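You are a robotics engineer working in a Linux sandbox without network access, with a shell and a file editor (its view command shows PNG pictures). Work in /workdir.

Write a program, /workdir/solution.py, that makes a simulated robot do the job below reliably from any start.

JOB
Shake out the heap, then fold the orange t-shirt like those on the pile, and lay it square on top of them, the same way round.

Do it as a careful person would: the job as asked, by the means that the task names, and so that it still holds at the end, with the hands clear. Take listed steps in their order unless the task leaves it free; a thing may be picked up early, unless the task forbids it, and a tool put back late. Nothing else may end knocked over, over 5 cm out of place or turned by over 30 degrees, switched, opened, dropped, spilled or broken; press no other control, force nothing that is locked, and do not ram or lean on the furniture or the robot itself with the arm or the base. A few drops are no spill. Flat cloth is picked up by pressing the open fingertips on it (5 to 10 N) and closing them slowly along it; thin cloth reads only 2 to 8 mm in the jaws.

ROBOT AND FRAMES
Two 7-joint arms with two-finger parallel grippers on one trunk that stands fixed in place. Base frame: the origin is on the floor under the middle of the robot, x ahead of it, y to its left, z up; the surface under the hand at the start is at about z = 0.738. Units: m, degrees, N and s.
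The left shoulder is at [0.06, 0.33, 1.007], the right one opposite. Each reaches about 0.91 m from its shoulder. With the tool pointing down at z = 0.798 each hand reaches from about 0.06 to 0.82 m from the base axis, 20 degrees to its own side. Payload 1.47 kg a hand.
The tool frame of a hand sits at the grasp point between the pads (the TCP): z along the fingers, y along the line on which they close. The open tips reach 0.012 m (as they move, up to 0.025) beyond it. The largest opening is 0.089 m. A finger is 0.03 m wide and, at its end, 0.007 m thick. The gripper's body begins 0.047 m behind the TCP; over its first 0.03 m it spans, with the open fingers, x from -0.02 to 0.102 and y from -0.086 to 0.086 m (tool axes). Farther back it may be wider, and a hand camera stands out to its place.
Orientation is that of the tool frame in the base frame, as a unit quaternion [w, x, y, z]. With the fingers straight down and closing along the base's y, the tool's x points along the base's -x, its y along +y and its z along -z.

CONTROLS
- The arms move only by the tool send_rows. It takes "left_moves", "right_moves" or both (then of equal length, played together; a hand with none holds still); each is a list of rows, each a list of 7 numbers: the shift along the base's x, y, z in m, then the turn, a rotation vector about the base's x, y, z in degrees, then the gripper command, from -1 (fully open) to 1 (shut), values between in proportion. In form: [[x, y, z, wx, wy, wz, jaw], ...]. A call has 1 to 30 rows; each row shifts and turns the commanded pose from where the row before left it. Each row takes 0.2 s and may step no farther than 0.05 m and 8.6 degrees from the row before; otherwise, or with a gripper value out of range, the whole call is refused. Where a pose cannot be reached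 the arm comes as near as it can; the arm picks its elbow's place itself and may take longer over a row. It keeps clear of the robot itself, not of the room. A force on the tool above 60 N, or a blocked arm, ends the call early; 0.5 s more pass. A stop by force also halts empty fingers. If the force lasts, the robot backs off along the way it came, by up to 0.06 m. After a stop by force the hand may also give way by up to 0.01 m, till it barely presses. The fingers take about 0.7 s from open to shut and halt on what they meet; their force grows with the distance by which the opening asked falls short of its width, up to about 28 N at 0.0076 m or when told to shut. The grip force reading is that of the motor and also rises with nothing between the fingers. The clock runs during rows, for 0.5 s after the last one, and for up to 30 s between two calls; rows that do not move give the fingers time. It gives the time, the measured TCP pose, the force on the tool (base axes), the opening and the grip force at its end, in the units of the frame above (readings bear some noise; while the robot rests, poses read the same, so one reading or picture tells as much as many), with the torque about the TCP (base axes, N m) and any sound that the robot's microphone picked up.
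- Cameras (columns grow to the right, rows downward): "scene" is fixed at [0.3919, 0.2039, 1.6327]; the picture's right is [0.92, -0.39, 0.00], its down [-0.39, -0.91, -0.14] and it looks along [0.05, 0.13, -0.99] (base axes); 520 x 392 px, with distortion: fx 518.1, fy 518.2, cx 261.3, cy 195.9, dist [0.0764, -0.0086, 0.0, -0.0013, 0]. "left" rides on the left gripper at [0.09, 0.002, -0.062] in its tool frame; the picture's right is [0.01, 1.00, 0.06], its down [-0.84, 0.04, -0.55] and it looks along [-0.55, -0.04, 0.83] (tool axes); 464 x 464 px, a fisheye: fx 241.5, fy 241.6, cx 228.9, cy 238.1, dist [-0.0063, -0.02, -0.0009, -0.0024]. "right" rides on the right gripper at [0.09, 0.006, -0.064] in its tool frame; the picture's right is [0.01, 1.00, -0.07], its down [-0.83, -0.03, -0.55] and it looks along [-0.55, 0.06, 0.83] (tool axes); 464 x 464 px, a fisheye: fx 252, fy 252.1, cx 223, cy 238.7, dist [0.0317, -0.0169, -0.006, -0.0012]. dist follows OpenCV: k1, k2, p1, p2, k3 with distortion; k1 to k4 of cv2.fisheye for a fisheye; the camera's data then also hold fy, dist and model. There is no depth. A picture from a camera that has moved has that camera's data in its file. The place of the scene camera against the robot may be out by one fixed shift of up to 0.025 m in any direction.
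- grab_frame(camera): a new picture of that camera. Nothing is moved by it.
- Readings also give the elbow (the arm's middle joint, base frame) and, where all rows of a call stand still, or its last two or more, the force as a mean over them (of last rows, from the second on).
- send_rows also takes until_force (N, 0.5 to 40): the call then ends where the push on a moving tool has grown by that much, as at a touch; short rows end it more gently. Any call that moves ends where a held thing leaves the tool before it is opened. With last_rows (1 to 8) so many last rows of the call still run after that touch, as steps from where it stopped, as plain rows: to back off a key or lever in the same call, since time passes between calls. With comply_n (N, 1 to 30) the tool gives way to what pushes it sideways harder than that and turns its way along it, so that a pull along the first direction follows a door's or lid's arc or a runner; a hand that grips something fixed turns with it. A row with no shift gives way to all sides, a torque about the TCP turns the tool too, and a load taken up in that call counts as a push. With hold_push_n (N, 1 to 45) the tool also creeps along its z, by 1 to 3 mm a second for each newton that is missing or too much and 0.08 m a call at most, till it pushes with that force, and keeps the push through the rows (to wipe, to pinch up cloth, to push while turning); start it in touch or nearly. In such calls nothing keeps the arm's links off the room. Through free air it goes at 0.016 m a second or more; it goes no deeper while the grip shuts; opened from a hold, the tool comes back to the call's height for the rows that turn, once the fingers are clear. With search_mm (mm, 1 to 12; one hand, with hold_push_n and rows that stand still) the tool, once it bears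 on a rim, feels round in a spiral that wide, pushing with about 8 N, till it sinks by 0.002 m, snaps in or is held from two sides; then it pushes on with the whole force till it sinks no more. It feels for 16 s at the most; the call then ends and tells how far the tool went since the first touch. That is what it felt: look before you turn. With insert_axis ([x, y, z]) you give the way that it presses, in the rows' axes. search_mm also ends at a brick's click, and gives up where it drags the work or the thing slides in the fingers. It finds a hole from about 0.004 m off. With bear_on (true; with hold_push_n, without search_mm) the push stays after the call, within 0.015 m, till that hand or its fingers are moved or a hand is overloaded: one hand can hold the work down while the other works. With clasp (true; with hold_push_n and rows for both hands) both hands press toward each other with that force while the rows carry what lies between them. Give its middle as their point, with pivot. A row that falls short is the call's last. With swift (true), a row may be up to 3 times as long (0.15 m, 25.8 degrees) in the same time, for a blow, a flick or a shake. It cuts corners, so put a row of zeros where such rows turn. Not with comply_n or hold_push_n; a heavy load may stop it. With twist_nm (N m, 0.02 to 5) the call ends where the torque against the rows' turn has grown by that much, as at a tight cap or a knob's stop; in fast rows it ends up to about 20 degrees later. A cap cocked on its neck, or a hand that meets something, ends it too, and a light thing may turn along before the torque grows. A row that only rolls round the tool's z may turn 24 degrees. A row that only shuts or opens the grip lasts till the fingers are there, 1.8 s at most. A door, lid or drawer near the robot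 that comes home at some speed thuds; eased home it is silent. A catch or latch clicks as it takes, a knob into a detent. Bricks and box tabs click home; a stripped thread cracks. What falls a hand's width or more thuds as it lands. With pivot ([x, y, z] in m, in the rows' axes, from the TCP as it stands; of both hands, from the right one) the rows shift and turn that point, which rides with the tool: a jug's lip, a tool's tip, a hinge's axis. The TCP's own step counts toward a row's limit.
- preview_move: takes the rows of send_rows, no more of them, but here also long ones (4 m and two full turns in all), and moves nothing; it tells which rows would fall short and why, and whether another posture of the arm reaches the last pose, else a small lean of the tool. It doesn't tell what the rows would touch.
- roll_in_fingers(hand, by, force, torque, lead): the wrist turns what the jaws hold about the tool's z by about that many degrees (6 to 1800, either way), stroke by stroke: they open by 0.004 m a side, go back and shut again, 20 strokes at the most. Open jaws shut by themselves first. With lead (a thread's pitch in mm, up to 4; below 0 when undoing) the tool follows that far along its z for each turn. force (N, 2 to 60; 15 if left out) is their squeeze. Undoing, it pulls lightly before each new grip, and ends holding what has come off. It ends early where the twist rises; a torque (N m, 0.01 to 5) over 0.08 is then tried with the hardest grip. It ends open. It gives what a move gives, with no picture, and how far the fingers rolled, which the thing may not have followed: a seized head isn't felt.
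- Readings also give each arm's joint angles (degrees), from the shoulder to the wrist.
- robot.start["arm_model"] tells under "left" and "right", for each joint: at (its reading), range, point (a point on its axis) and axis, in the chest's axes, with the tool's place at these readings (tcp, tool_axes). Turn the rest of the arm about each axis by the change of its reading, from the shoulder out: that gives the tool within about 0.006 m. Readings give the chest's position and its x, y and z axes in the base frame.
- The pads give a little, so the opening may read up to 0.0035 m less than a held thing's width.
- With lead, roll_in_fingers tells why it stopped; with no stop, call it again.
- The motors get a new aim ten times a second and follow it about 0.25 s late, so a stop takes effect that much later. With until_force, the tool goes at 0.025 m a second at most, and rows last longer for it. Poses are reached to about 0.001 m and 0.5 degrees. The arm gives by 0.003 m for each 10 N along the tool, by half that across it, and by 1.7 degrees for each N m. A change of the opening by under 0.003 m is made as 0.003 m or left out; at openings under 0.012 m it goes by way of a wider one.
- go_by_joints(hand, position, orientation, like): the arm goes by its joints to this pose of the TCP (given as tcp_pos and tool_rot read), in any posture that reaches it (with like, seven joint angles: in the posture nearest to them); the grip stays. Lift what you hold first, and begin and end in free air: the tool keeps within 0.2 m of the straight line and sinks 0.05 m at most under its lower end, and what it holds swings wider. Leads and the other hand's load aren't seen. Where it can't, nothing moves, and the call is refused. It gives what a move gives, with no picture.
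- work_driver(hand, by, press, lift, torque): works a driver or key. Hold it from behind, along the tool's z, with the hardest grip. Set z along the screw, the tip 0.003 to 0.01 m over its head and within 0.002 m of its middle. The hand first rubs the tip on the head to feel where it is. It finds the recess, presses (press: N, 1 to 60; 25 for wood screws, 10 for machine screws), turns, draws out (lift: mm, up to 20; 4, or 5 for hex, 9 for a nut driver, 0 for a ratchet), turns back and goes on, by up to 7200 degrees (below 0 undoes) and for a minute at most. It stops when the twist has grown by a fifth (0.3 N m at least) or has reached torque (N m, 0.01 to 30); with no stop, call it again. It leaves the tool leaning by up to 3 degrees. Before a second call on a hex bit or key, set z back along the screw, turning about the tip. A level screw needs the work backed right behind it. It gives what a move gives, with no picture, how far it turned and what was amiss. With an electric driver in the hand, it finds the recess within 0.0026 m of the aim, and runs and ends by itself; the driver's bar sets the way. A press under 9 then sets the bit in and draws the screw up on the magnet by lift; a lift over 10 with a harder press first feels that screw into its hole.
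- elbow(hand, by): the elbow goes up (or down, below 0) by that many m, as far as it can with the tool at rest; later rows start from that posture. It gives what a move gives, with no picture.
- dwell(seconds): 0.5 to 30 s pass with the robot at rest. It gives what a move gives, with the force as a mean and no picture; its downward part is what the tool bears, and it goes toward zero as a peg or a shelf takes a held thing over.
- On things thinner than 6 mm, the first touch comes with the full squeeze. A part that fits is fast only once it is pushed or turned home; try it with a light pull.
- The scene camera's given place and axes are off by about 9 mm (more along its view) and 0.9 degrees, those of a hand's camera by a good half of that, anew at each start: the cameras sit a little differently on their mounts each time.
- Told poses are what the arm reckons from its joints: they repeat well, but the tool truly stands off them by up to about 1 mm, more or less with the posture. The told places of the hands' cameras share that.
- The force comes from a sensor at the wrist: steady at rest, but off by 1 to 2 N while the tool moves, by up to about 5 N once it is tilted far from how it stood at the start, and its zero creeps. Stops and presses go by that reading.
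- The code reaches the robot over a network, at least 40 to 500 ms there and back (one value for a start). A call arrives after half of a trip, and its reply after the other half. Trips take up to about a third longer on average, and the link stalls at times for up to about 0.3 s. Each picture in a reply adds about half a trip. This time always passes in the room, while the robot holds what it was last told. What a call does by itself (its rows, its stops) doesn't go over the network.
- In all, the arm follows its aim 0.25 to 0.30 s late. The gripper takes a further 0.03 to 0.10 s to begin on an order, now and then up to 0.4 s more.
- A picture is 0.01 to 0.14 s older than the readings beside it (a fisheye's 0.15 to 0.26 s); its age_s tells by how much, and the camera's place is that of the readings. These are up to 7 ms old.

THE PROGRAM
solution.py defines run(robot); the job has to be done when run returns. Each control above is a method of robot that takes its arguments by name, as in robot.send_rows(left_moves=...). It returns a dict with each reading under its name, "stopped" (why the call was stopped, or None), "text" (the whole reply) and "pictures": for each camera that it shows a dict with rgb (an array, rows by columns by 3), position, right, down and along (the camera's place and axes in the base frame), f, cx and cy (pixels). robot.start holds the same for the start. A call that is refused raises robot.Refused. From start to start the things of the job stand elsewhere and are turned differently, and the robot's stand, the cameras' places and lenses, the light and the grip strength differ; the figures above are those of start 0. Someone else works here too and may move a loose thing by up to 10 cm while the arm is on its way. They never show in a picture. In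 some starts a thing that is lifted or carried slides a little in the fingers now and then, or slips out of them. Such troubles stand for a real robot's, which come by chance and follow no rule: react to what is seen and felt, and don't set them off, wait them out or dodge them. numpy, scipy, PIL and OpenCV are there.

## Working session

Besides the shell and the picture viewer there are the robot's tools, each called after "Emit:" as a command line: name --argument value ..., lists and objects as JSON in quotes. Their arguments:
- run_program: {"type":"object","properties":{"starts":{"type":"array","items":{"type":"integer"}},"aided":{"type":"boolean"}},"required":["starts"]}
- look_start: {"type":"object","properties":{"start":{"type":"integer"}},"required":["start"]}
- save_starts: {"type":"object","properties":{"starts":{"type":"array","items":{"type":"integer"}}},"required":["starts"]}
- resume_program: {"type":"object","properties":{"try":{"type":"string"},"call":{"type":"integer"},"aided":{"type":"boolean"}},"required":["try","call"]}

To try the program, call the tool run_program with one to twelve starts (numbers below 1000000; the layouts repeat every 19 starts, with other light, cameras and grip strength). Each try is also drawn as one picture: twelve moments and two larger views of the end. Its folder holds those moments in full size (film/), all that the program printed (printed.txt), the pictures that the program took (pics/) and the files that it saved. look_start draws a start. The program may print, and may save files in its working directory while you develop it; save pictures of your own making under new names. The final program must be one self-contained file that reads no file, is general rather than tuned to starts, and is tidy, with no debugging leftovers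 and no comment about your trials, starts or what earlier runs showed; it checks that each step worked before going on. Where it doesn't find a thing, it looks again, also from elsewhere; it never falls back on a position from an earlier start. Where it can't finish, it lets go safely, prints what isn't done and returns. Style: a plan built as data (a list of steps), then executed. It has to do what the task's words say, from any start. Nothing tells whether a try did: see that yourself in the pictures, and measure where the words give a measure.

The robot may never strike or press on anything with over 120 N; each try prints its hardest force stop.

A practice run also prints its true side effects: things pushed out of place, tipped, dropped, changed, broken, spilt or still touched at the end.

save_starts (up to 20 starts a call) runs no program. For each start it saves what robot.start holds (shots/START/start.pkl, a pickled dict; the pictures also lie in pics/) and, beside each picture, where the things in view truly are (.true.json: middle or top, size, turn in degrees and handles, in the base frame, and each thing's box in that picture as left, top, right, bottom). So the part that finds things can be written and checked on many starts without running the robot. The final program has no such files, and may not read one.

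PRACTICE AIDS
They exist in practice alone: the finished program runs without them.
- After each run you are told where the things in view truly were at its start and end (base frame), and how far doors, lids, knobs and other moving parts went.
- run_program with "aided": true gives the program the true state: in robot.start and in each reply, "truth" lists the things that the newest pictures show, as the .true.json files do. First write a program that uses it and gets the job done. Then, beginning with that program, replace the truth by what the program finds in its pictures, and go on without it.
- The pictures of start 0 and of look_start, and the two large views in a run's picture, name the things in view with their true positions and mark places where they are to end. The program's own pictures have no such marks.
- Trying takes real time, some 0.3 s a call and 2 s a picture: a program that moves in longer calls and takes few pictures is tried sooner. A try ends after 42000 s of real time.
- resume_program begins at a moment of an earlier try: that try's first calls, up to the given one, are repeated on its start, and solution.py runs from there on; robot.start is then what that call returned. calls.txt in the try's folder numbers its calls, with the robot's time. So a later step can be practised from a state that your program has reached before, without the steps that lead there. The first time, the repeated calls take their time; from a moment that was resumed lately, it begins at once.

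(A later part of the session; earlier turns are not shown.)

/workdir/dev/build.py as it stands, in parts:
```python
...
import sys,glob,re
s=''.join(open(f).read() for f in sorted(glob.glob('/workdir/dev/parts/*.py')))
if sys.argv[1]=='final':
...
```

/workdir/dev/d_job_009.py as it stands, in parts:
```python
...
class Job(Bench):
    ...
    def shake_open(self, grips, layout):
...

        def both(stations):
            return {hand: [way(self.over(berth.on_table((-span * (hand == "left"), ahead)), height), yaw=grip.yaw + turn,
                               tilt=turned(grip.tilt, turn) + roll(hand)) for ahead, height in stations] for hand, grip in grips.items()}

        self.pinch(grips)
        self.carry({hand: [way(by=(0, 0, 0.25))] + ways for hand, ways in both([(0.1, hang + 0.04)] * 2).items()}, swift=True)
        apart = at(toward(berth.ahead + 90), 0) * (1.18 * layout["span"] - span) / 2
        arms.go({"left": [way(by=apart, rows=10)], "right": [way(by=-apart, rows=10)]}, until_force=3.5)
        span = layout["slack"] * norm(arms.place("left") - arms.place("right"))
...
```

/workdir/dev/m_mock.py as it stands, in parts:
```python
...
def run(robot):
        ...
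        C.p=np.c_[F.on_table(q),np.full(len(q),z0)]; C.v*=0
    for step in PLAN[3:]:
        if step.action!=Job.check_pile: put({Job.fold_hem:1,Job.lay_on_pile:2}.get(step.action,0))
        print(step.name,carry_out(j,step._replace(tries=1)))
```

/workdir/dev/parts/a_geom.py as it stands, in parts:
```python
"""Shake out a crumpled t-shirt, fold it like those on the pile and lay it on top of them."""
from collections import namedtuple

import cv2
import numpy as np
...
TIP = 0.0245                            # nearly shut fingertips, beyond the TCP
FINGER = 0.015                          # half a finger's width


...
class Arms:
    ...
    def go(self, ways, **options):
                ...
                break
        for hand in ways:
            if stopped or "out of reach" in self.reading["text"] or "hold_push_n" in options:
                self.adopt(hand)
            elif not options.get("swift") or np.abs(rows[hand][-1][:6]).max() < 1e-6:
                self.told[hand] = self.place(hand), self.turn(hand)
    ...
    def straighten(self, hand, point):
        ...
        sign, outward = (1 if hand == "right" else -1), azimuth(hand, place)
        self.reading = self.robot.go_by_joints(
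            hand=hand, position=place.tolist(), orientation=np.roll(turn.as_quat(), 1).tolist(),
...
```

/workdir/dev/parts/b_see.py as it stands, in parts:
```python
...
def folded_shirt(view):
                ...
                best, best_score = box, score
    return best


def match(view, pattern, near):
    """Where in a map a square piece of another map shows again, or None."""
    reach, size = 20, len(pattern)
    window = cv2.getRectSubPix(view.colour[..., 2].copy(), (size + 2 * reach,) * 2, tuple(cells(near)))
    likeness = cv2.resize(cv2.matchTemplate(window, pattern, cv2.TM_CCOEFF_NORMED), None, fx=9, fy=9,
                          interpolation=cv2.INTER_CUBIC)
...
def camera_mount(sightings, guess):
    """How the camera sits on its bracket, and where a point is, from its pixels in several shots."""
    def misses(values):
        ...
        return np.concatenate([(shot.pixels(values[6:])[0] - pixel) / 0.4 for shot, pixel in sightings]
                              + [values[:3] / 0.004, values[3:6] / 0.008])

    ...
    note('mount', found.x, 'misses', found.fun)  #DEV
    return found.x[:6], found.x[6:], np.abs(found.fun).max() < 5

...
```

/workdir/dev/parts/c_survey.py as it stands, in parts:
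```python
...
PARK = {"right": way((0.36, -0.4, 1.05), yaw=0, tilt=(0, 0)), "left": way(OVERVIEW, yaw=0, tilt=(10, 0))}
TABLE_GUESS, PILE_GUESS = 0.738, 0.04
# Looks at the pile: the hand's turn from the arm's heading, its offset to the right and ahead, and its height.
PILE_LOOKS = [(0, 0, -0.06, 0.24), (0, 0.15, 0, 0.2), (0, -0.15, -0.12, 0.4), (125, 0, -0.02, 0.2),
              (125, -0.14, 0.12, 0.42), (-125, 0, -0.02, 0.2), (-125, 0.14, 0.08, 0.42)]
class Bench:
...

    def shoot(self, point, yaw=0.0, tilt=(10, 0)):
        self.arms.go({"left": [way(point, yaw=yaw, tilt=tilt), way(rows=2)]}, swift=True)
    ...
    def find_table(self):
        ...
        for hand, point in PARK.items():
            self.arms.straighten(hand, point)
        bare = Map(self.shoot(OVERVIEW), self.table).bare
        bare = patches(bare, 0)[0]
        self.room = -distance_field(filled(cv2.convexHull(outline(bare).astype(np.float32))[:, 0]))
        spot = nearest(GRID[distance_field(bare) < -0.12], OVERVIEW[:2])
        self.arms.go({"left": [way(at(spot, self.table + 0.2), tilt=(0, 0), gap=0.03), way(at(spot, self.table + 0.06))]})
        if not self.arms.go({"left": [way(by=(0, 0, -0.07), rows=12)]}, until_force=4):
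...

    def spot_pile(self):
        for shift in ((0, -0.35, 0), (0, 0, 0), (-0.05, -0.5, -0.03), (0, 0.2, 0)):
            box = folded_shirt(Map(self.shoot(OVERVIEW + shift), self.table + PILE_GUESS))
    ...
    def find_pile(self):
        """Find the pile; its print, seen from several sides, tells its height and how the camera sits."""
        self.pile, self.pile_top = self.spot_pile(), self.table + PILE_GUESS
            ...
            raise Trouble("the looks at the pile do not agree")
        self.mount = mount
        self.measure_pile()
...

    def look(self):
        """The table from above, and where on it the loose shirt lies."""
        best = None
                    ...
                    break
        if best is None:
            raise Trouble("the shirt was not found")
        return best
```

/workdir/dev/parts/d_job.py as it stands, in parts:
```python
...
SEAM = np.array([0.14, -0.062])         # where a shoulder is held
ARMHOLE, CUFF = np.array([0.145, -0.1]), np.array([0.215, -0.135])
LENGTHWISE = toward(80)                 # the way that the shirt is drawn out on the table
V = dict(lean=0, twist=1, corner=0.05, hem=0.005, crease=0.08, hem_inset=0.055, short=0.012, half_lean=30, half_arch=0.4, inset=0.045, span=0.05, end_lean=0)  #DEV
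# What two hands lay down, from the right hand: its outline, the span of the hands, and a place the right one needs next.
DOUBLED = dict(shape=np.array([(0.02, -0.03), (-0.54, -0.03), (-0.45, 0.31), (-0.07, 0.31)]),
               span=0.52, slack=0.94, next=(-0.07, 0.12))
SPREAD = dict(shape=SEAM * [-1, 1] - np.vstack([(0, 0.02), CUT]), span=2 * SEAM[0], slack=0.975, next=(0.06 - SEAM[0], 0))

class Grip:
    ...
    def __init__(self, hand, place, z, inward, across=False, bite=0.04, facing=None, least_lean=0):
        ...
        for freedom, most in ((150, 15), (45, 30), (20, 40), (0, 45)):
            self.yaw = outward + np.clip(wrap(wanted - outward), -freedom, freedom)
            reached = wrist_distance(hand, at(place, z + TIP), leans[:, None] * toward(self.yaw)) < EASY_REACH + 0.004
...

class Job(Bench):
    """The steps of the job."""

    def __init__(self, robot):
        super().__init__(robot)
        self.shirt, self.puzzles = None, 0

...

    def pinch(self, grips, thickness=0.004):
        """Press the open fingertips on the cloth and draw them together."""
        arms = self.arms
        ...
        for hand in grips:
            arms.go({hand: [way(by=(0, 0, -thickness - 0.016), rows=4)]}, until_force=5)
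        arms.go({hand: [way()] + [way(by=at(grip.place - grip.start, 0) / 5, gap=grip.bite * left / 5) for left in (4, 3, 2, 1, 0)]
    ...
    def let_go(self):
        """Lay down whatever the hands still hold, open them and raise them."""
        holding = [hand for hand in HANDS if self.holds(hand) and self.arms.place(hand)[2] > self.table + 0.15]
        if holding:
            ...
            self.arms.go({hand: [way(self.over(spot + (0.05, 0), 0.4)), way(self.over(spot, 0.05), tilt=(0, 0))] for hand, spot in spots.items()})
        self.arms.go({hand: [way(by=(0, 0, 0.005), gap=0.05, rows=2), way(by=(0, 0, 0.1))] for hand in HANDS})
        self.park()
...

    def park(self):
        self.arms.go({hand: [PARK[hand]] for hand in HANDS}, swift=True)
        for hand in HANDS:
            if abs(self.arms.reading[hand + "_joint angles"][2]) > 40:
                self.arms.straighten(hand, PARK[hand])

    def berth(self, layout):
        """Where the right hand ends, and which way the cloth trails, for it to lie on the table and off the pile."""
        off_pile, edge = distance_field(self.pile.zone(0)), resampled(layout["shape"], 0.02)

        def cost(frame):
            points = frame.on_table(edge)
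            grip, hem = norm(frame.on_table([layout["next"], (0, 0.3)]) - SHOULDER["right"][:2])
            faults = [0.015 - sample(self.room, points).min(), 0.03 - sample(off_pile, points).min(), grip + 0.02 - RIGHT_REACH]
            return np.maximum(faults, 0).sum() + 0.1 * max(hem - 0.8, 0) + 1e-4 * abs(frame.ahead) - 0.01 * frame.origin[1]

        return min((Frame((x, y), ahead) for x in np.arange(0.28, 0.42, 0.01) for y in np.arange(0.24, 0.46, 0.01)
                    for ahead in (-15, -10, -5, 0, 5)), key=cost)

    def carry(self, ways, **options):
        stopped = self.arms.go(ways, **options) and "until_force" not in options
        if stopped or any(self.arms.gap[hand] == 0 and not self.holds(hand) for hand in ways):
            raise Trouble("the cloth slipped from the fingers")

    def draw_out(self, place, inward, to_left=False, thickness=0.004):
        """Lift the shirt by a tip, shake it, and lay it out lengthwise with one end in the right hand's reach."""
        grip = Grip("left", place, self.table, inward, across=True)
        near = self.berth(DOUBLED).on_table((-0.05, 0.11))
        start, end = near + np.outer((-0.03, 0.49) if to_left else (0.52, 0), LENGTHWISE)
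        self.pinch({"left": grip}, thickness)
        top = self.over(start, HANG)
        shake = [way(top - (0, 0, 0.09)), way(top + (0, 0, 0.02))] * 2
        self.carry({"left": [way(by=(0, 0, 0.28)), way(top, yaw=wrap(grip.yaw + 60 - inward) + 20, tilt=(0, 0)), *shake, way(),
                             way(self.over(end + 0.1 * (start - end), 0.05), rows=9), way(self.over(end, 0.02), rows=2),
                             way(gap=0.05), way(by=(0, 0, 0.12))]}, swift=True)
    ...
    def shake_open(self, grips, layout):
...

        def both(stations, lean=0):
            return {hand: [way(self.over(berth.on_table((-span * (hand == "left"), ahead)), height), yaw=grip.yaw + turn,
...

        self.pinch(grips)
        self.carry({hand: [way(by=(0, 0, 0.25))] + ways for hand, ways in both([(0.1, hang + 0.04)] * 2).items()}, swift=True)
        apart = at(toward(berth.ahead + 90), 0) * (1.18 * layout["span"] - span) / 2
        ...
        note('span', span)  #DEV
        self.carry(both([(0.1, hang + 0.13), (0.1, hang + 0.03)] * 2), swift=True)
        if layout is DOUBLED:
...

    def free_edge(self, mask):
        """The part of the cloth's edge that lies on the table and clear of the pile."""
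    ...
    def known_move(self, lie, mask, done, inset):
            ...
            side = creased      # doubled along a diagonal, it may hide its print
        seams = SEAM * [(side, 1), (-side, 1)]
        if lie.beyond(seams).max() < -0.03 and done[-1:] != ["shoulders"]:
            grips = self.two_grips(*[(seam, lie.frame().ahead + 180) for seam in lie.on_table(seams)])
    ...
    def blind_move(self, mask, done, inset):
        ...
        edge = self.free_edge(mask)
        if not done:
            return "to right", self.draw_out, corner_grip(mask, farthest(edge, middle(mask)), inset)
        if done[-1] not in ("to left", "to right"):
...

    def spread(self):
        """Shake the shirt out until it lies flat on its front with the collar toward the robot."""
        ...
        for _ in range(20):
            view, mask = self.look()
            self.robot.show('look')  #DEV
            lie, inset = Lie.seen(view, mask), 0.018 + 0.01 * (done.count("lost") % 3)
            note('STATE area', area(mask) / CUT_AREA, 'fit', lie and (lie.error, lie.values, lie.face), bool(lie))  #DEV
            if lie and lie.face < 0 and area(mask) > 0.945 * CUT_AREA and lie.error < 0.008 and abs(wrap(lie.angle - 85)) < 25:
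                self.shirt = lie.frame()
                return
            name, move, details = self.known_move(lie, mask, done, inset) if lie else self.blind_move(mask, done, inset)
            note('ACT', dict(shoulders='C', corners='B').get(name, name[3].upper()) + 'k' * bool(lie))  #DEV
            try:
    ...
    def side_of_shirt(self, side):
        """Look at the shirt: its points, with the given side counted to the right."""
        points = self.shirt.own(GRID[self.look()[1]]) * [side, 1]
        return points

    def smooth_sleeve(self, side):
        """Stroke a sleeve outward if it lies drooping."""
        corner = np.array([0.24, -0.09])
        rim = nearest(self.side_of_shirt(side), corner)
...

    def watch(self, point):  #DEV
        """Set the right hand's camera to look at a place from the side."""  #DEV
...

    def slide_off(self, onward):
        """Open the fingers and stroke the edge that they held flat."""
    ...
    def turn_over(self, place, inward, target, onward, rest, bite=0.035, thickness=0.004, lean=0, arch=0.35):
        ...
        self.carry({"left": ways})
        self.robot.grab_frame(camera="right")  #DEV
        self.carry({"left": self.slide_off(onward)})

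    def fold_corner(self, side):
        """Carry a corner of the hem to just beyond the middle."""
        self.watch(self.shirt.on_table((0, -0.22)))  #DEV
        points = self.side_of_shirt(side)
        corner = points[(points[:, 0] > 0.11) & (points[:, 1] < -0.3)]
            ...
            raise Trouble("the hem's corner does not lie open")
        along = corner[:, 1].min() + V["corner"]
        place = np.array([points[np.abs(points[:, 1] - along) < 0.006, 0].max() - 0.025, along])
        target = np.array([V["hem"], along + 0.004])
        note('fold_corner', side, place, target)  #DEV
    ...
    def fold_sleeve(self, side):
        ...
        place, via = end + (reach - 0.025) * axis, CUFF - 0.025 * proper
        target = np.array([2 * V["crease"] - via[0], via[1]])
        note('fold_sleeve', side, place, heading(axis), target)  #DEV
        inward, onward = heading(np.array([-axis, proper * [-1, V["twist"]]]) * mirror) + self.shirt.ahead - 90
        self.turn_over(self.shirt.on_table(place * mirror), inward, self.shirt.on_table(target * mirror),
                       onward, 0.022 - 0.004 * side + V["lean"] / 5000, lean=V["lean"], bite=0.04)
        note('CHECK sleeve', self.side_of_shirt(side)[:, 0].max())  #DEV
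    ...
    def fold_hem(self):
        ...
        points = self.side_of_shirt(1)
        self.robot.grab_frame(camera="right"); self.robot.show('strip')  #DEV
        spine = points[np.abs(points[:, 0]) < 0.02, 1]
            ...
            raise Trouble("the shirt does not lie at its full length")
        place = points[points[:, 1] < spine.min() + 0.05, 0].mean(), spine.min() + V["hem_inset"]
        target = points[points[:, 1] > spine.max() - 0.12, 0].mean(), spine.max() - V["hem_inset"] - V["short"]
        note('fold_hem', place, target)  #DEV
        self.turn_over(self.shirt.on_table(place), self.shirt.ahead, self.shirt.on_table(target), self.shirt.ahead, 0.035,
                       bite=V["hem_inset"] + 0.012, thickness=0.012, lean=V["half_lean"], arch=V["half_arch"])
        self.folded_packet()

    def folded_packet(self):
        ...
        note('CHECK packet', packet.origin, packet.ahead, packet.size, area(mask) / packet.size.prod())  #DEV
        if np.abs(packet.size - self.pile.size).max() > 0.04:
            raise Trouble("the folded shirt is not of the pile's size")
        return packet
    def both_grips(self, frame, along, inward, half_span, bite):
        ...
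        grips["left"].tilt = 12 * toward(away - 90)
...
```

```bash
cd /workdir && mkdir -p dev/bak011 && cp dev/parts/*.py dev/bak011/ && python - <<'E'
import re
def edit(f,pairs):
    p='/workdir/dev/parts/'+f; s=open(p).read()
    for a,b in pairs:
        if isinstance(a,tuple):
            i=s.index(a[0]); j=s.index(a[1],i) if a[1] else len(s); s=s[:i]+b+s[j:]
        else:
            assert s.count(a)==1,(f,a,s.count(a)); s=s.replace(a,b)
    open(p,'w').write(s)
open('/workdir/dev/ed.py','w').write('''def edit(f,pairs):
    p='/workdir/dev/parts/'+f; s=open(p).read()
    for a,b in pairs:
        if isinstance(a,tuple):
            assert s.count(a[0])==1,(f,a); i=s.index(a[0]); j=s.index(a[1],i) if a[1] else len(s); s=s[:i]+b+s[j:]
        else:
            assert s.count(a)==1,(f,a,s.count(a)); s=s.replace(a,b)
    open(p,'w').write(s)
''')
edit('a_geom.py',[
("FINGER = 0.015                          # half a finger's width\n",""),
('''        for hand in ways:
            if stopped or "out of reach"''','''        for hand in ways:
            if stopped and self.width(hand) < 0.012:
                self.gap[hand] = 0
            if stopped or "out of reach"'''),
(('''        self.reading = self.robot.go_by_joints(''',None),'''        with suppress(self.robot.Refused):
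            self.reading = self.robot.go_by_joints(
                hand=hand, position=place.tolist(), orientation=np.roll(turn.as_quat(), 1).tolist(),
                like=[sign * outward, 0, 0, 90, 0, 70, sign * (outward - float(stance[3]))])
            self.adopt(hand)


'''),
("from collections import namedtuple\n","from collections import namedtuple\nfrom contextlib import suppress\n"),
])
edit('b_see.py',[
('''and where a point is, from its pixels in several shots."""''','''from where a point of known height shows in several shots."""'''),
("[values[:3] / 0.004, values[3:6] / 0.008])","[values[:3] / 0.004, values[3:6] / 0.008, (values[8:] - guess[2]) / 0.002])"),
("return found.x[:6], found.x[6:], np.abs(found.fun).max() < 5","return found.x[:6] if len(sightings) > 3 and np.median(np.abs(found.fun)) < 2 else None"),
])
edit('c_survey.py',[
('''    def shoot(self, point''','''    def park(self):
        self.arms.go({hand: [PARK[hand]] for hand in HANDS}, swift=True)
        for hand in HANDS:
            if abs(self.arms.reading[hand + "_joint angles"][2]) > 40:
                self.arms.straighten(hand, PARK[hand])

    def feel(self, spot, above, below, force):
        """The height of what lies at a spot, felt with the fingertips between two heights."""
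        self.arms.go({"left": [way(at(spot, above + 0.16), yaw=azimuth("left", spot), tilt=(0, 0), gap=0.03), way(at(spot, above + TIP))]})
        touched = self.arms.go({"left": [way(at(spot, below + TIP), rows=12)]}, until_force=force)
        height = self.arms.place("left")[2] - TIP
        self.arms.go({"left": [way(by=(0, 0, 0.2))]})
        if not touched:
            raise Trouble("the fingertips felt nothing")
        return height

    def shoot(self, point'''),
('''            self.arms.straighten(hand, point)
''','''            self.arms.straighten(hand, point)
        self.park()
'''),
(('''        self.arms.go({"left": [way(at(spot, self.table + 0.2)''','''
    def spot_pile'''),'''        self.table = self.feel(spot, TABLE_GUESS + 0.04, TABLE_GUESS - 0.04, 4)
'''),
(('''        """Find the pile; its print''','''        self.mount = mount'''),'''        """Find the pile and feel its top; its print, seen from several sides, tells how the camera sits."""
        self.pile = self.spot_pile()
        self.pile_top = self.feel(self.pile.origin, self.table + 2 * PILE_GUESS, self.table, 2) + PILE_GIVE
        note('FELT pile', self.pile_top - self.table); self.pile_top = self.table + 0.036  #DEV
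        views = [Map(self.shoot_pile(*look), self.pile_top) for look in PILE_LOOKS]
        mark = self.pile.on_table((0, -0.03))
        pattern = cv2.getRectSubPix(views[0].colour[..., 2].copy(), (55, 55), tuple(cells(mark)))
        found = [(view.shot, match(view, pattern, mark)) for view in views]
        sightings = [(shot, shot.pixels(at(spot, self.pile_top))[0]) for shot, spot in found if spot is not None]
        mount = camera_mount(sightings, at(mark, self.pile_top))
        if mount is None:
            raise Trouble("the looks at the pile do not agree")
'''),
("TABLE_GUESS, PILE_GUESS = 0.738, 0.04\n","TABLE_GUESS, PILE_GUESS = 0.738, 0.04\nPILE_GIVE = 0.0                         # how far a light touch dents the pile\n"),
])
edit('d_job.py',[
(("V = dict(","# What two hands"),'''CREASE = 0.086                          # from the shirt's middle to where a side is folded in
V = dict(inward=0, late=0)  #DEV
'''),
('''self.yaw = outward + np.clip(wrap(wanted - outward), -freedom, freedom)''',
 '''self.yaw = outward + np.clip(wrap(wanted - outward), *((0, min(freedom, 60)) if least_lean else (-freedom, freedom)))'''),
('''

class Job(Bench):''','''

def sleeve_rim(points):
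    """Of the shirt's points, the one nearest to where its right sleeve should end, and how far it falls short."""
    rim = nearest(points, SLEEVE_TIP)
    return rim, norm(rim - SLEEVE_TIP)


class Job(Bench):'''),
("ARMHOLE, CUFF = np.array([0.145, -0.1]), np.array([0.215, -0.135])","ARMHOLE, CUFF, SLEEVE_TIP = np.array([(0.145, -0.1), (0.215, -0.135), (0.24, -0.09)])"),
("self.shirt, self.puzzles = None, 0","self.shirt, self.puzzles, self.brought_over = None, 0, False"),
(('''        holding = [hand for hand in HANDS''','''        self.arms.go({hand: [way(by=(0, 0, 0.005), gap=0.05, rows=2), way(by=(0, 0, 0.1))]'''),
'''        if any(self.holds(hand) and self.arms.place(hand)[2] > self.table + 0.15 for hand in HANDS):
            spots = self.berth(DOUBLED).on_table([(-0.36, 0.08), (-0.08, 0.08)])
            ways = {hand: [way(by=(0, 0, 0.12)), way(self.over(spot + (0.05, 0), 0.42), yaw=azimuth(hand, spot), tilt=(0, 0)),
                           way(self.over(spot, 0.05))] for hand, spot in zip(HANDS, spots)}
            if not self.holds("right"):
                ways["right"][1:] = PARK["right"], way()
            elif self.holds("left"):
                ways["right"] = [way(by=(0, 0, 0.12), gap=0.05), PARK["right"], way()]
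            self.arms.go(ways)
'''),
(('''    def park(self):''','''    def berth('''),''),
("np.arange(0.28, 0.42, 0.01)","np.arange(0.31, 0.42, 0.01)"),
(('''    def carry(self''','''    def draw_out('''),'''    def carry(self, ways, **options):
        stopped = self.arms.go(ways, **options)
        if any(self.arms.gap[hand] == 0 and not self.holds(hand) for hand in ways):
            raise Trouble("the cloth slipped from the fingers")
        if stopped and "until_force" not in options:
            raise Trouble("an arm was stopped on its way")

'''),
('''on_table((-0.05, 0.11))
        start, end = near + np.outer((-0.03, 0.49) if to_left else (0.52, 0), LENGTHWISE)''','''on_table((-0.05, 0.05 if to_left else 0.1))
        start, end = near + np.outer((-0.03, 0.49) if to_left else (0.57, 0), LENGTHWISE)'''),
("*shake, way(),\n","*shake, way(rows=2),\n"),
(('''        def both(stations, lean=0):''','''        self.pinch(grips)
        self.carry({hand: [way(by=(0, 0, 0.25))]'''),'''        def both(stations):
            """Ways through stations: (how far ahead, how high, how far the lay-down's lean has come)."""
            return {hand: [way(self.over(berth.on_table((-span * (hand == "left"), ahead)), height), yaw=grip.yaw + turn,
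                               tilt=turned(grip.tilt, turn) + share * turned(layout["lean"][hand], berth.ahead - 90)
                               + (layout is SPREAD and hand == "left" and ahead > 0.11) * V["inward"] * toward(berth.ahead - 90)  #DEV
                               ) for ahead, height, share in stations] for hand, grip in grips.items()}

'''),
("both([(0.1, hang + 0.04)] * 2)","both([(0.1, hang + 0.04, 0)] * 2)"),
(('''        self.carry(both([(0.1, hang + 0.13)''','''    def free_edge('''),'''        arms.go(both([(0.1, hang + up, 0) for up in (0.13, 0.03, 0.13, 0.04, 0.03)]), swift=True)
        if layout is DOUBLED:
            release = [way(by=(0, 0, 0.005), gap=0.05, rows=2), way(by=(0, 0, 0.09))]
        else:
            release = self.slide_off(berth.ahead + 180)
        trail = both([(far, hang + 0.03, 0), (far - 0.02, hang - 0.02, 0), (0.04, 0.045, 1 - V["late"]), (0, 0.018, 1)])
        self.carry({hand: ways + release for hand, ways in trail.items()})
        self.park()

    def two_grips(self, right, left, **how):
        """Grips of both hands at (place, inward) each, or None if the arms cannot take them together."""
        line, left_arm = heading(left[0] - right[0]), Frame(SHOULDER["left"][:2], azimuth("left", left[0]))
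        lean = np.clip(300 * (0.21 - left_arm.own(right[0])[0]), 0, 32)
        grips = {"left": Grip("left", left[0], self.table, left[1], facing=line, **how),
                 "right": Grip("right", right[0], self.table, right[1], facing=azimuth("right", right[0]) + lean, least_lean=lean, **how)}
        wrist = right[0] - WRIST_BACK * finger_axis(grips["right"].tilt)[:2]
        apart = norm(left[0] - right[0]) > 0.18 and left_arm.ahead > 12 and left_arm.own(wrist)[0] > 0.16
        note('two_grips', left_arm.own(right[0])[0], left_arm.own(wrist)[0], in_right_reach(right[0]), line)  #DEV
        return grips if apart and in_right_reach(right[0]) and 25 < line < 160 else None

'''),
("span=0.52, slack=0.94, next=(-0.07, 0.12))","span=0.52, slack=0.94, lean=dict(left=(0, 0), right=(-10, 0)), next=(-0.07, 0.12))"),
("CUT]), span=2 * SEAM[0], slack=0.975, next","CUT]),\n              span=2 * SEAM[0], slack=0.975, lean=dict(left=(0, 25), right=(-10, 15)), next"),
("its outline, the span of the hands, and a place the right one needs next.","its outline, their span, their last lean, and a place the right one needs next."),
('''< -0.03 and done[-1:] != ["shoulders"]:''','''< -0.03 and done[-repeats:] != ["shoulders"] * repeats:'''),
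('''        seams = SEAM * [(side, 1), (-side, 1)]
''','''        seams, repeats = SEAM * [(side, 1), (-side, 1)], 3 if area(mask) > 0.93 * CUT_AREA else 1
'''),
('''        if not done:
''','''        if not done or done[-1] == "lost":
'''),
('''    def spread(self):''','''    def lies_flat(self, lie, mask):
        """Whether the shirt lies flat on its front with both sleeves out, the collar toward the robot and in reach."""
        if not lie or lie.face > 0 or lie.error > 0.008 or area(mask) < 0.945 * CUT_AREA:
            return False
        self.shirt = lie.frame()
        sleeves_out = all(sleeve_rim(self.shirt.own(GRID[mask]) * [side, 1])[1] < 0.044 for side in (1, -1))
        return sleeves_out and abs(wrap(self.shirt.ahead - 175)) < 25 and in_right_reach(self.shirt.on_table((-0.05, -0.04)))

    def spread(self):'''),
(('''            if lie and lie.face < 0 and area''','''                return
            name, move'''),'''            if self.lies_flat(lie, mask):
'''),
('''        points = self.shirt.own(GRID[self.look()[1]]) * [side, 1]
        return points
''','''        return self.shirt.own(GRID[self.look()[1]]) * [side, 1]
'''),
(('''        corner = np.array([0.24, -0.09])''','''        view, mask = self.look()
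        lie = Lie.seen(view, mask)
'''),'''        rim, short = sleeve_rim(self.side_of_shirt(side))
        note('smooth_sleeve', side, rim)  #DEV
        if short < 0.028:
            return
        start = rim + 0.016 * unit(rim - SLEEVE_TIP) - (0, 0.008)
        self.stroke(*self.shirt.on_table(np.array([start, SLEEVE_TIP - (0.008, 0.004)]) * [side, 1]), self.table)
'''),
('''V["corner"]''','0.05'),('''V["hem"]''','0.008'),('''V["crease"]''','CREASE'),('''V["twist"]''','1'),
('''0.022 - 0.004 * side + V["lean"] / 5000, lean=V["lean"], bite''','''0.022 - 0.004 * side, bite'''),
('''spine.min() + V["hem_inset"]''','spine.min() + 0.05'),('''spine.max() - V["hem_inset"] - V["short"]''','spine.max() - 0.064'),
('''bite=V["hem_inset"] + 0.012, thickness=0.012, lean=V["half_lean"], arch=V["half_arch"])
''','''bite=0.062, thickness=0.012, lean=30, arch=0.35)
        self.park()
'''),
('''        if np.abs(packet.size - self.pile.size).max() > 0.04:
            raise Trouble("the folded shirt is not of the pile's size")''','''        if np.abs(packet.size - self.pile.size).max() > 0.023 or area(mask) < 0.92 * packet.size.prod():
            raise Trouble("the folded shirt is not of the pile's size and shape")'''),
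('''        grips["left"].tilt = 12 * toward(away - 90)
''','''        grips["left"].tilt = 12 * toward(away - 90)
        for grip in grips.values():
            grip.tilt = grip.tilt + 5 * toward(inward)
'''),
('''packet.size[1], V["inset"]''','packet.size[1], 0.053'),('''V["span"]''','0.05'),
('''        self.pinch(grips, 0.02)
        self.robot.grab_frame(camera="left")  #DEV
''','''        if not in_right_reach(grips["right"].place):
            raise Trouble("the folded shirt lies out of reach")
        self.pinch(grips, 0.02)
        self.robot.grab_frame(camera="left")  #DEV
        self.check_layers(0.0034)
'''),
('''self.table + up * hang, 0, 0) for''','''self.table + up * hang, 0) for'''),
(('''        lay = [(self.pile''','''        self.robot.grab_frame(camera="right"); self.robot.show('carried')'''),'''        lay = [(self.pile, held - back * hang, self.pile_top + up * hang, turn)
               for back, up in ((1.05, 1.2), (1.05, 1.2), (1.0, 1.0), (0.6, 0.8), (0.2, 0.35), (-0.03, 0.11))]
        sides = {hand: side * 1.08 for hand, side in sides.items()}
        self.take_along(grips, sides, lift)
        self.check_layers(0.003)
        self.brought_over = True
        self.take_along(grips, sides, lay[:2])
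'''),
(('''    def smooth_shoulders(''','''    def take_along('''),'''    def check_layers(self, least):
        if min(map(self.arms.width, HANDS)) < least:
            raise Trouble("a hand does not hold all the layers")

'''),
("turn since the pinch, lean ahead)","turn since the pinch)"),("for frame, along, z, turn, lean in stations","for frame, along, z, turn in stations"),
(" else 1) + lean * toward(frame.ahead)"," else 1)"),
(('''    def check_pile(self):''',None),'''    def view_stack(self):
        """The pile with the shirt on it, from above: the points of its edge and of the print on top, in the pile's frame."""
        shot = self.shoot_pile(0, 0, -0.09, 0.34)
        stack = max(patches(Map(shot, self.pile_top + 0.018).cloth, 0.01), key=lambda patch: area(patch & self.pile.zone(0)), default=None)
        if stack is None:
            raise Trouble("the pile does not show")
        mark = Map(shot, self.pile_top + 0.035).white & self.pile.zone(0.02)
        own = self.pile.own(outline(stack)); self.robot.show('final')  #DEV
        note('CHECK final', own.max(0) - self.pile.size / 2, -own.min(0) - self.pile.size / 2, area(mark) * 1e4, mark.any() and self.pile.own(middle(mark)))  #DEV
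        return self.pile.own(outline(stack)), self.pile.own(GRID[mark])

    def square_up(self):
        """Push back whatever stands out over the pile's sides or its folded end."""
        for _ in range(3):
            edge = self.view_stack()[0]
            sides = np.array([(1, 0), (-1, 0), (0, -1)])
            beyond = edge @ sides.T - np.abs(sides) @ self.pile.size / 2
            worst = np.argmax(beyond.max(0))
            if not 0.008 < beyond.max() < 0.035:
                return
            outward, bulge = sides[worst], edge[beyond[:, worst] > beyond.max() - 0.004].mean(0)
            end = np.where(outward, outward * (self.pile.size / 2 + 0.009), np.clip(bulge, -0.06, 0.06))
            start, end = self.pile.on_table([end + (beyond.max() + 0.018) * outward, end])
            grip, z = Grip("left", start, self.pile_top, heading(end - start), across=True), self.pile_top + 0.008
            back = TIP * finger_axis(grip.tilt)
            self.arms.go({"left": [way(at(start, z + 0.13), yaw=grip.yaw, tilt=grip.tilt, gap=0.035)]}, swift=True)
            self.arms.go({"left": [way(at(start, z) - back), way(), way(at(end, z) - back, rows=4), way(),
                                   way(at(start, z + 0.01) - back), way(by=(0, 0, 0.1))]})

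    def check_stack(self):
        edge, mark = self.view_stack()
        self.shoot(at(self.pile.origin - 0.28 * toward(-100), self.pile_top + 0.06), -100, 60 * toward(-100))  #DEV
        self.park()
        if (np.abs(edge) - self.pile.size / 2).max() > 0.016:
            raise Trouble("the shirt stands out over the pile")
        if len(mark) * CELL ** 2 < 0.005 or (np.abs(mark.mean(0) - (0, -0.035)) > (0.018, 0.025)).any():
            raise Trouble("the shirt's front does not lie in the middle on top")

    def clear_pile(self):
        """Take the shirt off the pile again, if it was brought there and no part of it lies free on the table."""
        if self.brought_over and not self.find_shirt():
            self.draw_out(self.pile.origin, 80, thickness=self.pile_top - self.table + 0.06, depth=self.pile_top - self.table)
        self.brought_over = False
'''),
('''def draw_out(self, place, inward, to_left=False, thickness=0.004):''','''def draw_out(self, place, inward, to_left=False, **heights):'''),
('''self.pinch({"left": grip}, thickness)
        top''','''self.pinch({"left": grip}, **heights)
        top'''),
('''def pinch(self, grips, thickness=0.004):
        """Press the open fingertips on the cloth and draw them together."""''','''def pinch(self, grips, thickness=0.004, depth=-0.008):
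        """Press the open fingertips on the cloth, which lies between two heights over the table, and draw them together."""'''),
("-thickness - 0.016), rows=4","depth - thickness - 0.008), rows=4"),
])
edit('c_survey.py',[
('''    def look(self):
        """The table from above, and where on it the loose shirt lies."""''','''    def find_shirt(self):
        """The table from above and where on it the loose shirt lies, or None."""'''),
('''        if best is None:
            raise Trouble("the shirt was not found")
        return best
''','''        return best

    def look(self):
        found = self.find_shirt()
        if not found:
            raise Trouble("the shirt was not found")
        return found
'''),
])
edit('e_plan.py',[
(('''SHAKE = "shake''','''

def carry_out'''),'''AFRESH = "have the shirt on the table"
PLAN = [
    Step("find the table", Job.find_table, (), 3, None),
    Step("find the pile", Job.find_pile, (), 3, None),
    Step(AFRESH, Job.clear_pile, (), 3, None),
    Step("shake the shirt out flat", Job.spread, (), 2, None),
    Step("smooth one sleeve", Job.smooth_sleeve, (1,), 1, AFRESH),
    Step("smooth the other sleeve", Job.smooth_sleeve, (-1,), 1, AFRESH),
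    Step("fold in one corner of the hem", Job.fold_corner, (1,), 3, AFRESH),
    Step("fold in one side and its sleeve", Job.fold_sleeve, (1,), 3, AFRESH),
    Step("fold in the other corner of the hem", Job.fold_corner, (-1,), 3, AFRESH),
    Step("fold in the other side and its sleeve", Job.fold_sleeve, (-1,), 3, AFRESH),
    Step("fold the hem up to the shoulders", Job.fold_hem, (), 3, AFRESH),
    Step("look at the pile again", Job.measure_pile, (), 3, None),
    Step("lay the shirt on the pile", Job.lay_on_pile, (), 3, AFRESH),
    Step("square it up", Job.square_up, (), 2, None),
    Step("see that it lies neatly on the pile", Job.check_stack, (), 1, AFRESH),
]
ROUNDS = 8
'''),
("robot.limits[step.name != SHAKE]","robot.limits[step.action != Job.spread]"),
])
E
cat > dev/m_full.py <<'E'
import traceback
whole_job=run
def extras(j):
    def see():
        j.view_stack(); j.shoot(at(j.pile.origin - 0.28 * toward(-100), j.pile_top + 0.06), -100, 60 * toward(-100)); j.arms.go({'left':[way(by=(0,0,0.15))]})
    def pat():
        note('EXTRA pat')
        for y in (0.0,-0.065):
            p=j.pile.on_table((0,y))
            j.arms.go({'left':[way(at(p,j.pile_top+0.16),yaw=j.pile.ahead,tilt=(0,0),gap=0.06)]},swift=True)
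            j.arms.go({'left':[way(at(p,j.pile_top+0.05))]})
            j.arms.go({'left':[way(by=(0,0,-0.055),rows=6)]},until_force=12)
            j.arms.go({'left':[way(rows=2),way(by=(0,0,0.1))]})
        see()
    def smooth():
        note('EXTRA smooth')
        for side in (1,-1): j.stroke(*j.pile.on_table([(0.052*side,0.068),(0.06*side,0.082)]),j.pile_top+0.016)
        see()
    for f in (pat,smooth)[::1 if number()%2 else -1]: f()
    note('EXTRA off'); j.park(); j.clear_pile(); j.look(); j.measure_pile()
def run(robot):
    robot=Logged(robot); robot.limits=(4500,7200); N=number()%12
    V.update(inward=(0,25)[N%2],late=(0,0.8)[N//2%2] if N%2 else 0.8)
    note('VARIANT',V)
    try:
        whole_job(robot)
        if robot.job.brought_over: extras(robot.job)
    except (Exception,TimeUp) as e:
        note(traceback.format_exc()); print('EXC',repr(e)[:100])
E
python - <<'E'
s=open('/workdir/dev/m_mock.py').read()
s=s.replace("for step in PLAN[3:]:","for step in PLAN[4:]:").replace("if step.action!=Job.check_pile:","if step.action not in(Job.square_up,Job.check_stack):")
full=open('/workdir/dev/m_full.py').read()
s=full[full.index('def extras'):full.index('def run')]+s+"    extras(j)\n"
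open('/workdir/dev/m_mock.py','w').write(s)
E
python dev/build.py dev dev/m_mock.py && (timeout 550 python dev/mock2.py 3 2>&1 | tail -30 & timeout 550 python dev/mock2.py 101 2>&1 | tail -12; wait)
```

```text
Traceback (most recent call last):
  File "/workdir/dev/mock2.py", line 88, in <module>
    r=Mock2(int(n)); m.run(r); print(n,'ok',round(r.t),'mount',r.mount.round(4),'pile',r.pile.origin,round(r.pile.ahead,1),r.z0)
                     ~~~~~^^^
  File "/workdir/solution.py", line 1141, in run
    j.find_table(); j.find_pile(); b=j.berth(SPREAD); j.shirt=F=Frame(b.on_table((-SEAM[0],SEAM[1])),b.ahead+180)
                    ~~~~~~~~~~~^^
  File "/workdir/solution.py", line 561, in find_pile
    self.pile_top = self.feel(self.pile.origin, self.table + 2 * PILE_GUESS, self.table, 2) + PILE_GIVE
                    ~~~~~~~~~^^^^^^^^^^^^^^^^^^^^^^^^^^^^^^^^^^^^^^^^^^^^^^^^^^^^^^^^^^^^^^
  File "/workdir/solution.py", line 528, in feel
    raise Trouble("the fingertips felt nothing")
sol.Trouble: the fingertips felt nothing
Not done, as the hem's corner did not stay folded in: fold in one corner of the hem; fold in one side and its sleeve; fold in the other corner of the hem; fold in the other side and its sleeve; fold the hem up to the shoulders; look at the pile again; lay the shirt on the pile; square it up; see that it lies neatly on the pile
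101 ok 1134 mount [ 0.0012 -0.0036 -0.0034 -0.0009  0.0097 -0.0013] pile [0.588 0.031] 39.6 0.742
```

```bash
cd /workdir && python - <<'E'
import sys; sys.path.insert(0,'dev')
from ed import edit
edit('c_survey.py',[("self.table + 2 * PILE_GUESS, self.table, 2)","self.table + 2 * PILE_GUESS, self.table - 0.005, 2)"),
('''        views = [Map(self.shoot_pile''','''        if self.pile_top < self.table + PILE_GIVE + 0.005:
            raise Trouble("the pile is not where it was")
        views = [Map(self.shoot_pile''')])
E
python dev/build.py dev dev/m_mock.py && (timeout 550 python dev/mock2.py 3 2>&1 | tail -30 & timeout 550 python dev/mock2.py 8 2>&1 | tail -22; wait); grep -h "two_grips\|REFUSED" /tmp/runs/x_start101/log.txt | head -20;  grep -E '^(ACT|TROUBLE)' /tmp/runs/x_start101/log.txt | cut -c1-30 | tr '\n' ' '
```

```text
smooth one sleeve None
smooth the other sleeve None
fold in one corner of the hem the hem's corner did not stay folded in
fold in one side and its sleeve the side did not stay folded in
fold in the other corner of the hem the hem's corner did not stay folded in
fold in the other side and its sleeve the side did not stay folded in
fold the hem up to the shoulders the folded shirt is not of the pile's size and shape
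look at the pile again None
lay the shirt on the pile None
square it up None
see that it lies neatly on the pile the shirt stands out over the pile
3 ok 244 mount [ 0.0029  0.0024  0.0035  0.0027  0.0039 -0.0039] pile [0.409 0.03 ] 0.6 0.733
smooth one sleeve None
smooth the other sleeve None
fold in one corner of the hem the hem's corner did not stay folded in
fold in one side and its sleeve the side did not stay folded in
fold in the other corner of the hem the hem's corner did not stay folded in
fold in the other side and its sleeve the side did not stay folded in
fold the hem up to the shoulders the folded shirt is not of the pile's size and shape
look at the pile again None
lay the shirt on the pile None
square it up None
see that it lies neatly on the pile the shirt stands out over the pile
8 ok 262 mount [-0.0009  0.0067  0.0024  0.0031 -0.0121 -0.0095] pile [0.492 0.043] -14.1 0.743
two_grips 0.2536 0.2724 True 76.2287
two_grips -0.2503 -0.1066 False -55.7672
two_grips -0.4453 -0.2719 False -94.7728
two_grips 0.2229 0.2316 True 77.0225
two_grips 0.121 0.196 True 45.2854
two_grips 0.2226 0.2226 True 41.5223
two_grips 0.1202 0.1963 True 44.1894
two_grips 0.2083 0.2099 True 37.9447
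two_grips 0.0498 0.1492 True 30.761
two_grips 0.182 0.1983 True 73.5442
two_grips 0.1217 0.1952 True 46.0991
two_grips 0.2082 0.2099 True 37.9035
two_grips 0.2286 0.2302 True 75.6026
two_grips 0.1247 0.1953 True 47.7413
two_grips 0.2255 0.2255 True 41.9824
two_grips 0.1192 0.1965 True 43.8867
two_grips 0.1967 0.2095 True 37.377
two_grips 0.1741 0.2106 True 72.0105
two_grips 0.1199 0.1931 True 45.879
two_grips 0.2062 0.2099 True 37.5344
ACT R ACT B ACT Lk ACT B ACT Ck TROUBLE fold in one corner of  TROUBLE fold in one corner of  TROUBLE fold in one corner of  ACT Bk ACT Ck TROUBLE fold in one corner of  TROUBLE fold in one corner of  TROUBLE fold in one corner of  ACT Lk ACT Bk ACT Ck TROUBLE fold in one corner of  TROUBLE fold in one corner of  TROUBLE fold in one corner of  ACT Lk ACT B ACT Ck TROUBLE fold in one corner of  TROUBLE fold in one corner of  TROUBLE fold in one corner of  ACT Bk ACT Ck TROUBLE fold in one corner of  TROUBLE fold in one corner of  TROUBLE fold in one corner of  ACT Lk ACT Bk ACT Ck TROUBLE fold in one corner of  TROUBLE fold in one corner of  TROUBLE fold in one corner of  ACT Lk ACT Bk ACT Ck TROUBLE fold in one corner of  TROUBLE fold in one corner of  TROUBLE fold in one corner of  ACT Lk ACT Bk ACT Ck TROUBLE fold in one corner of  TROUBLE fold in one corner of  TROUBLE fold in one corner of  
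```

```bash
cd /workdir && python - <<'E'
import sys; sys.path.insert(0,'dev')
from ed import edit
edit('d_job.py',[(("    def watch(self","    def slide_off("),""),
("        self.watch(self.shirt.on_table((0, -0.22)))  #DEV\n",""),
('''        self.robot.grab_frame(camera="right")  #DEV\n''',""),
('''self.robot.grab_frame(camera="right"); self.robot.show('strip')''',"self.robot.show('strip')"),
('''self.robot.grab_frame(camera="right"); self.robot.show('packet'); self.park()''',"self.robot.show('packet')"),
])
E
python dev/build.py dev dev/m_full.py && python -c "import ast;ast.parse(open('solution.py').read())"
```

```text
(no output)
```

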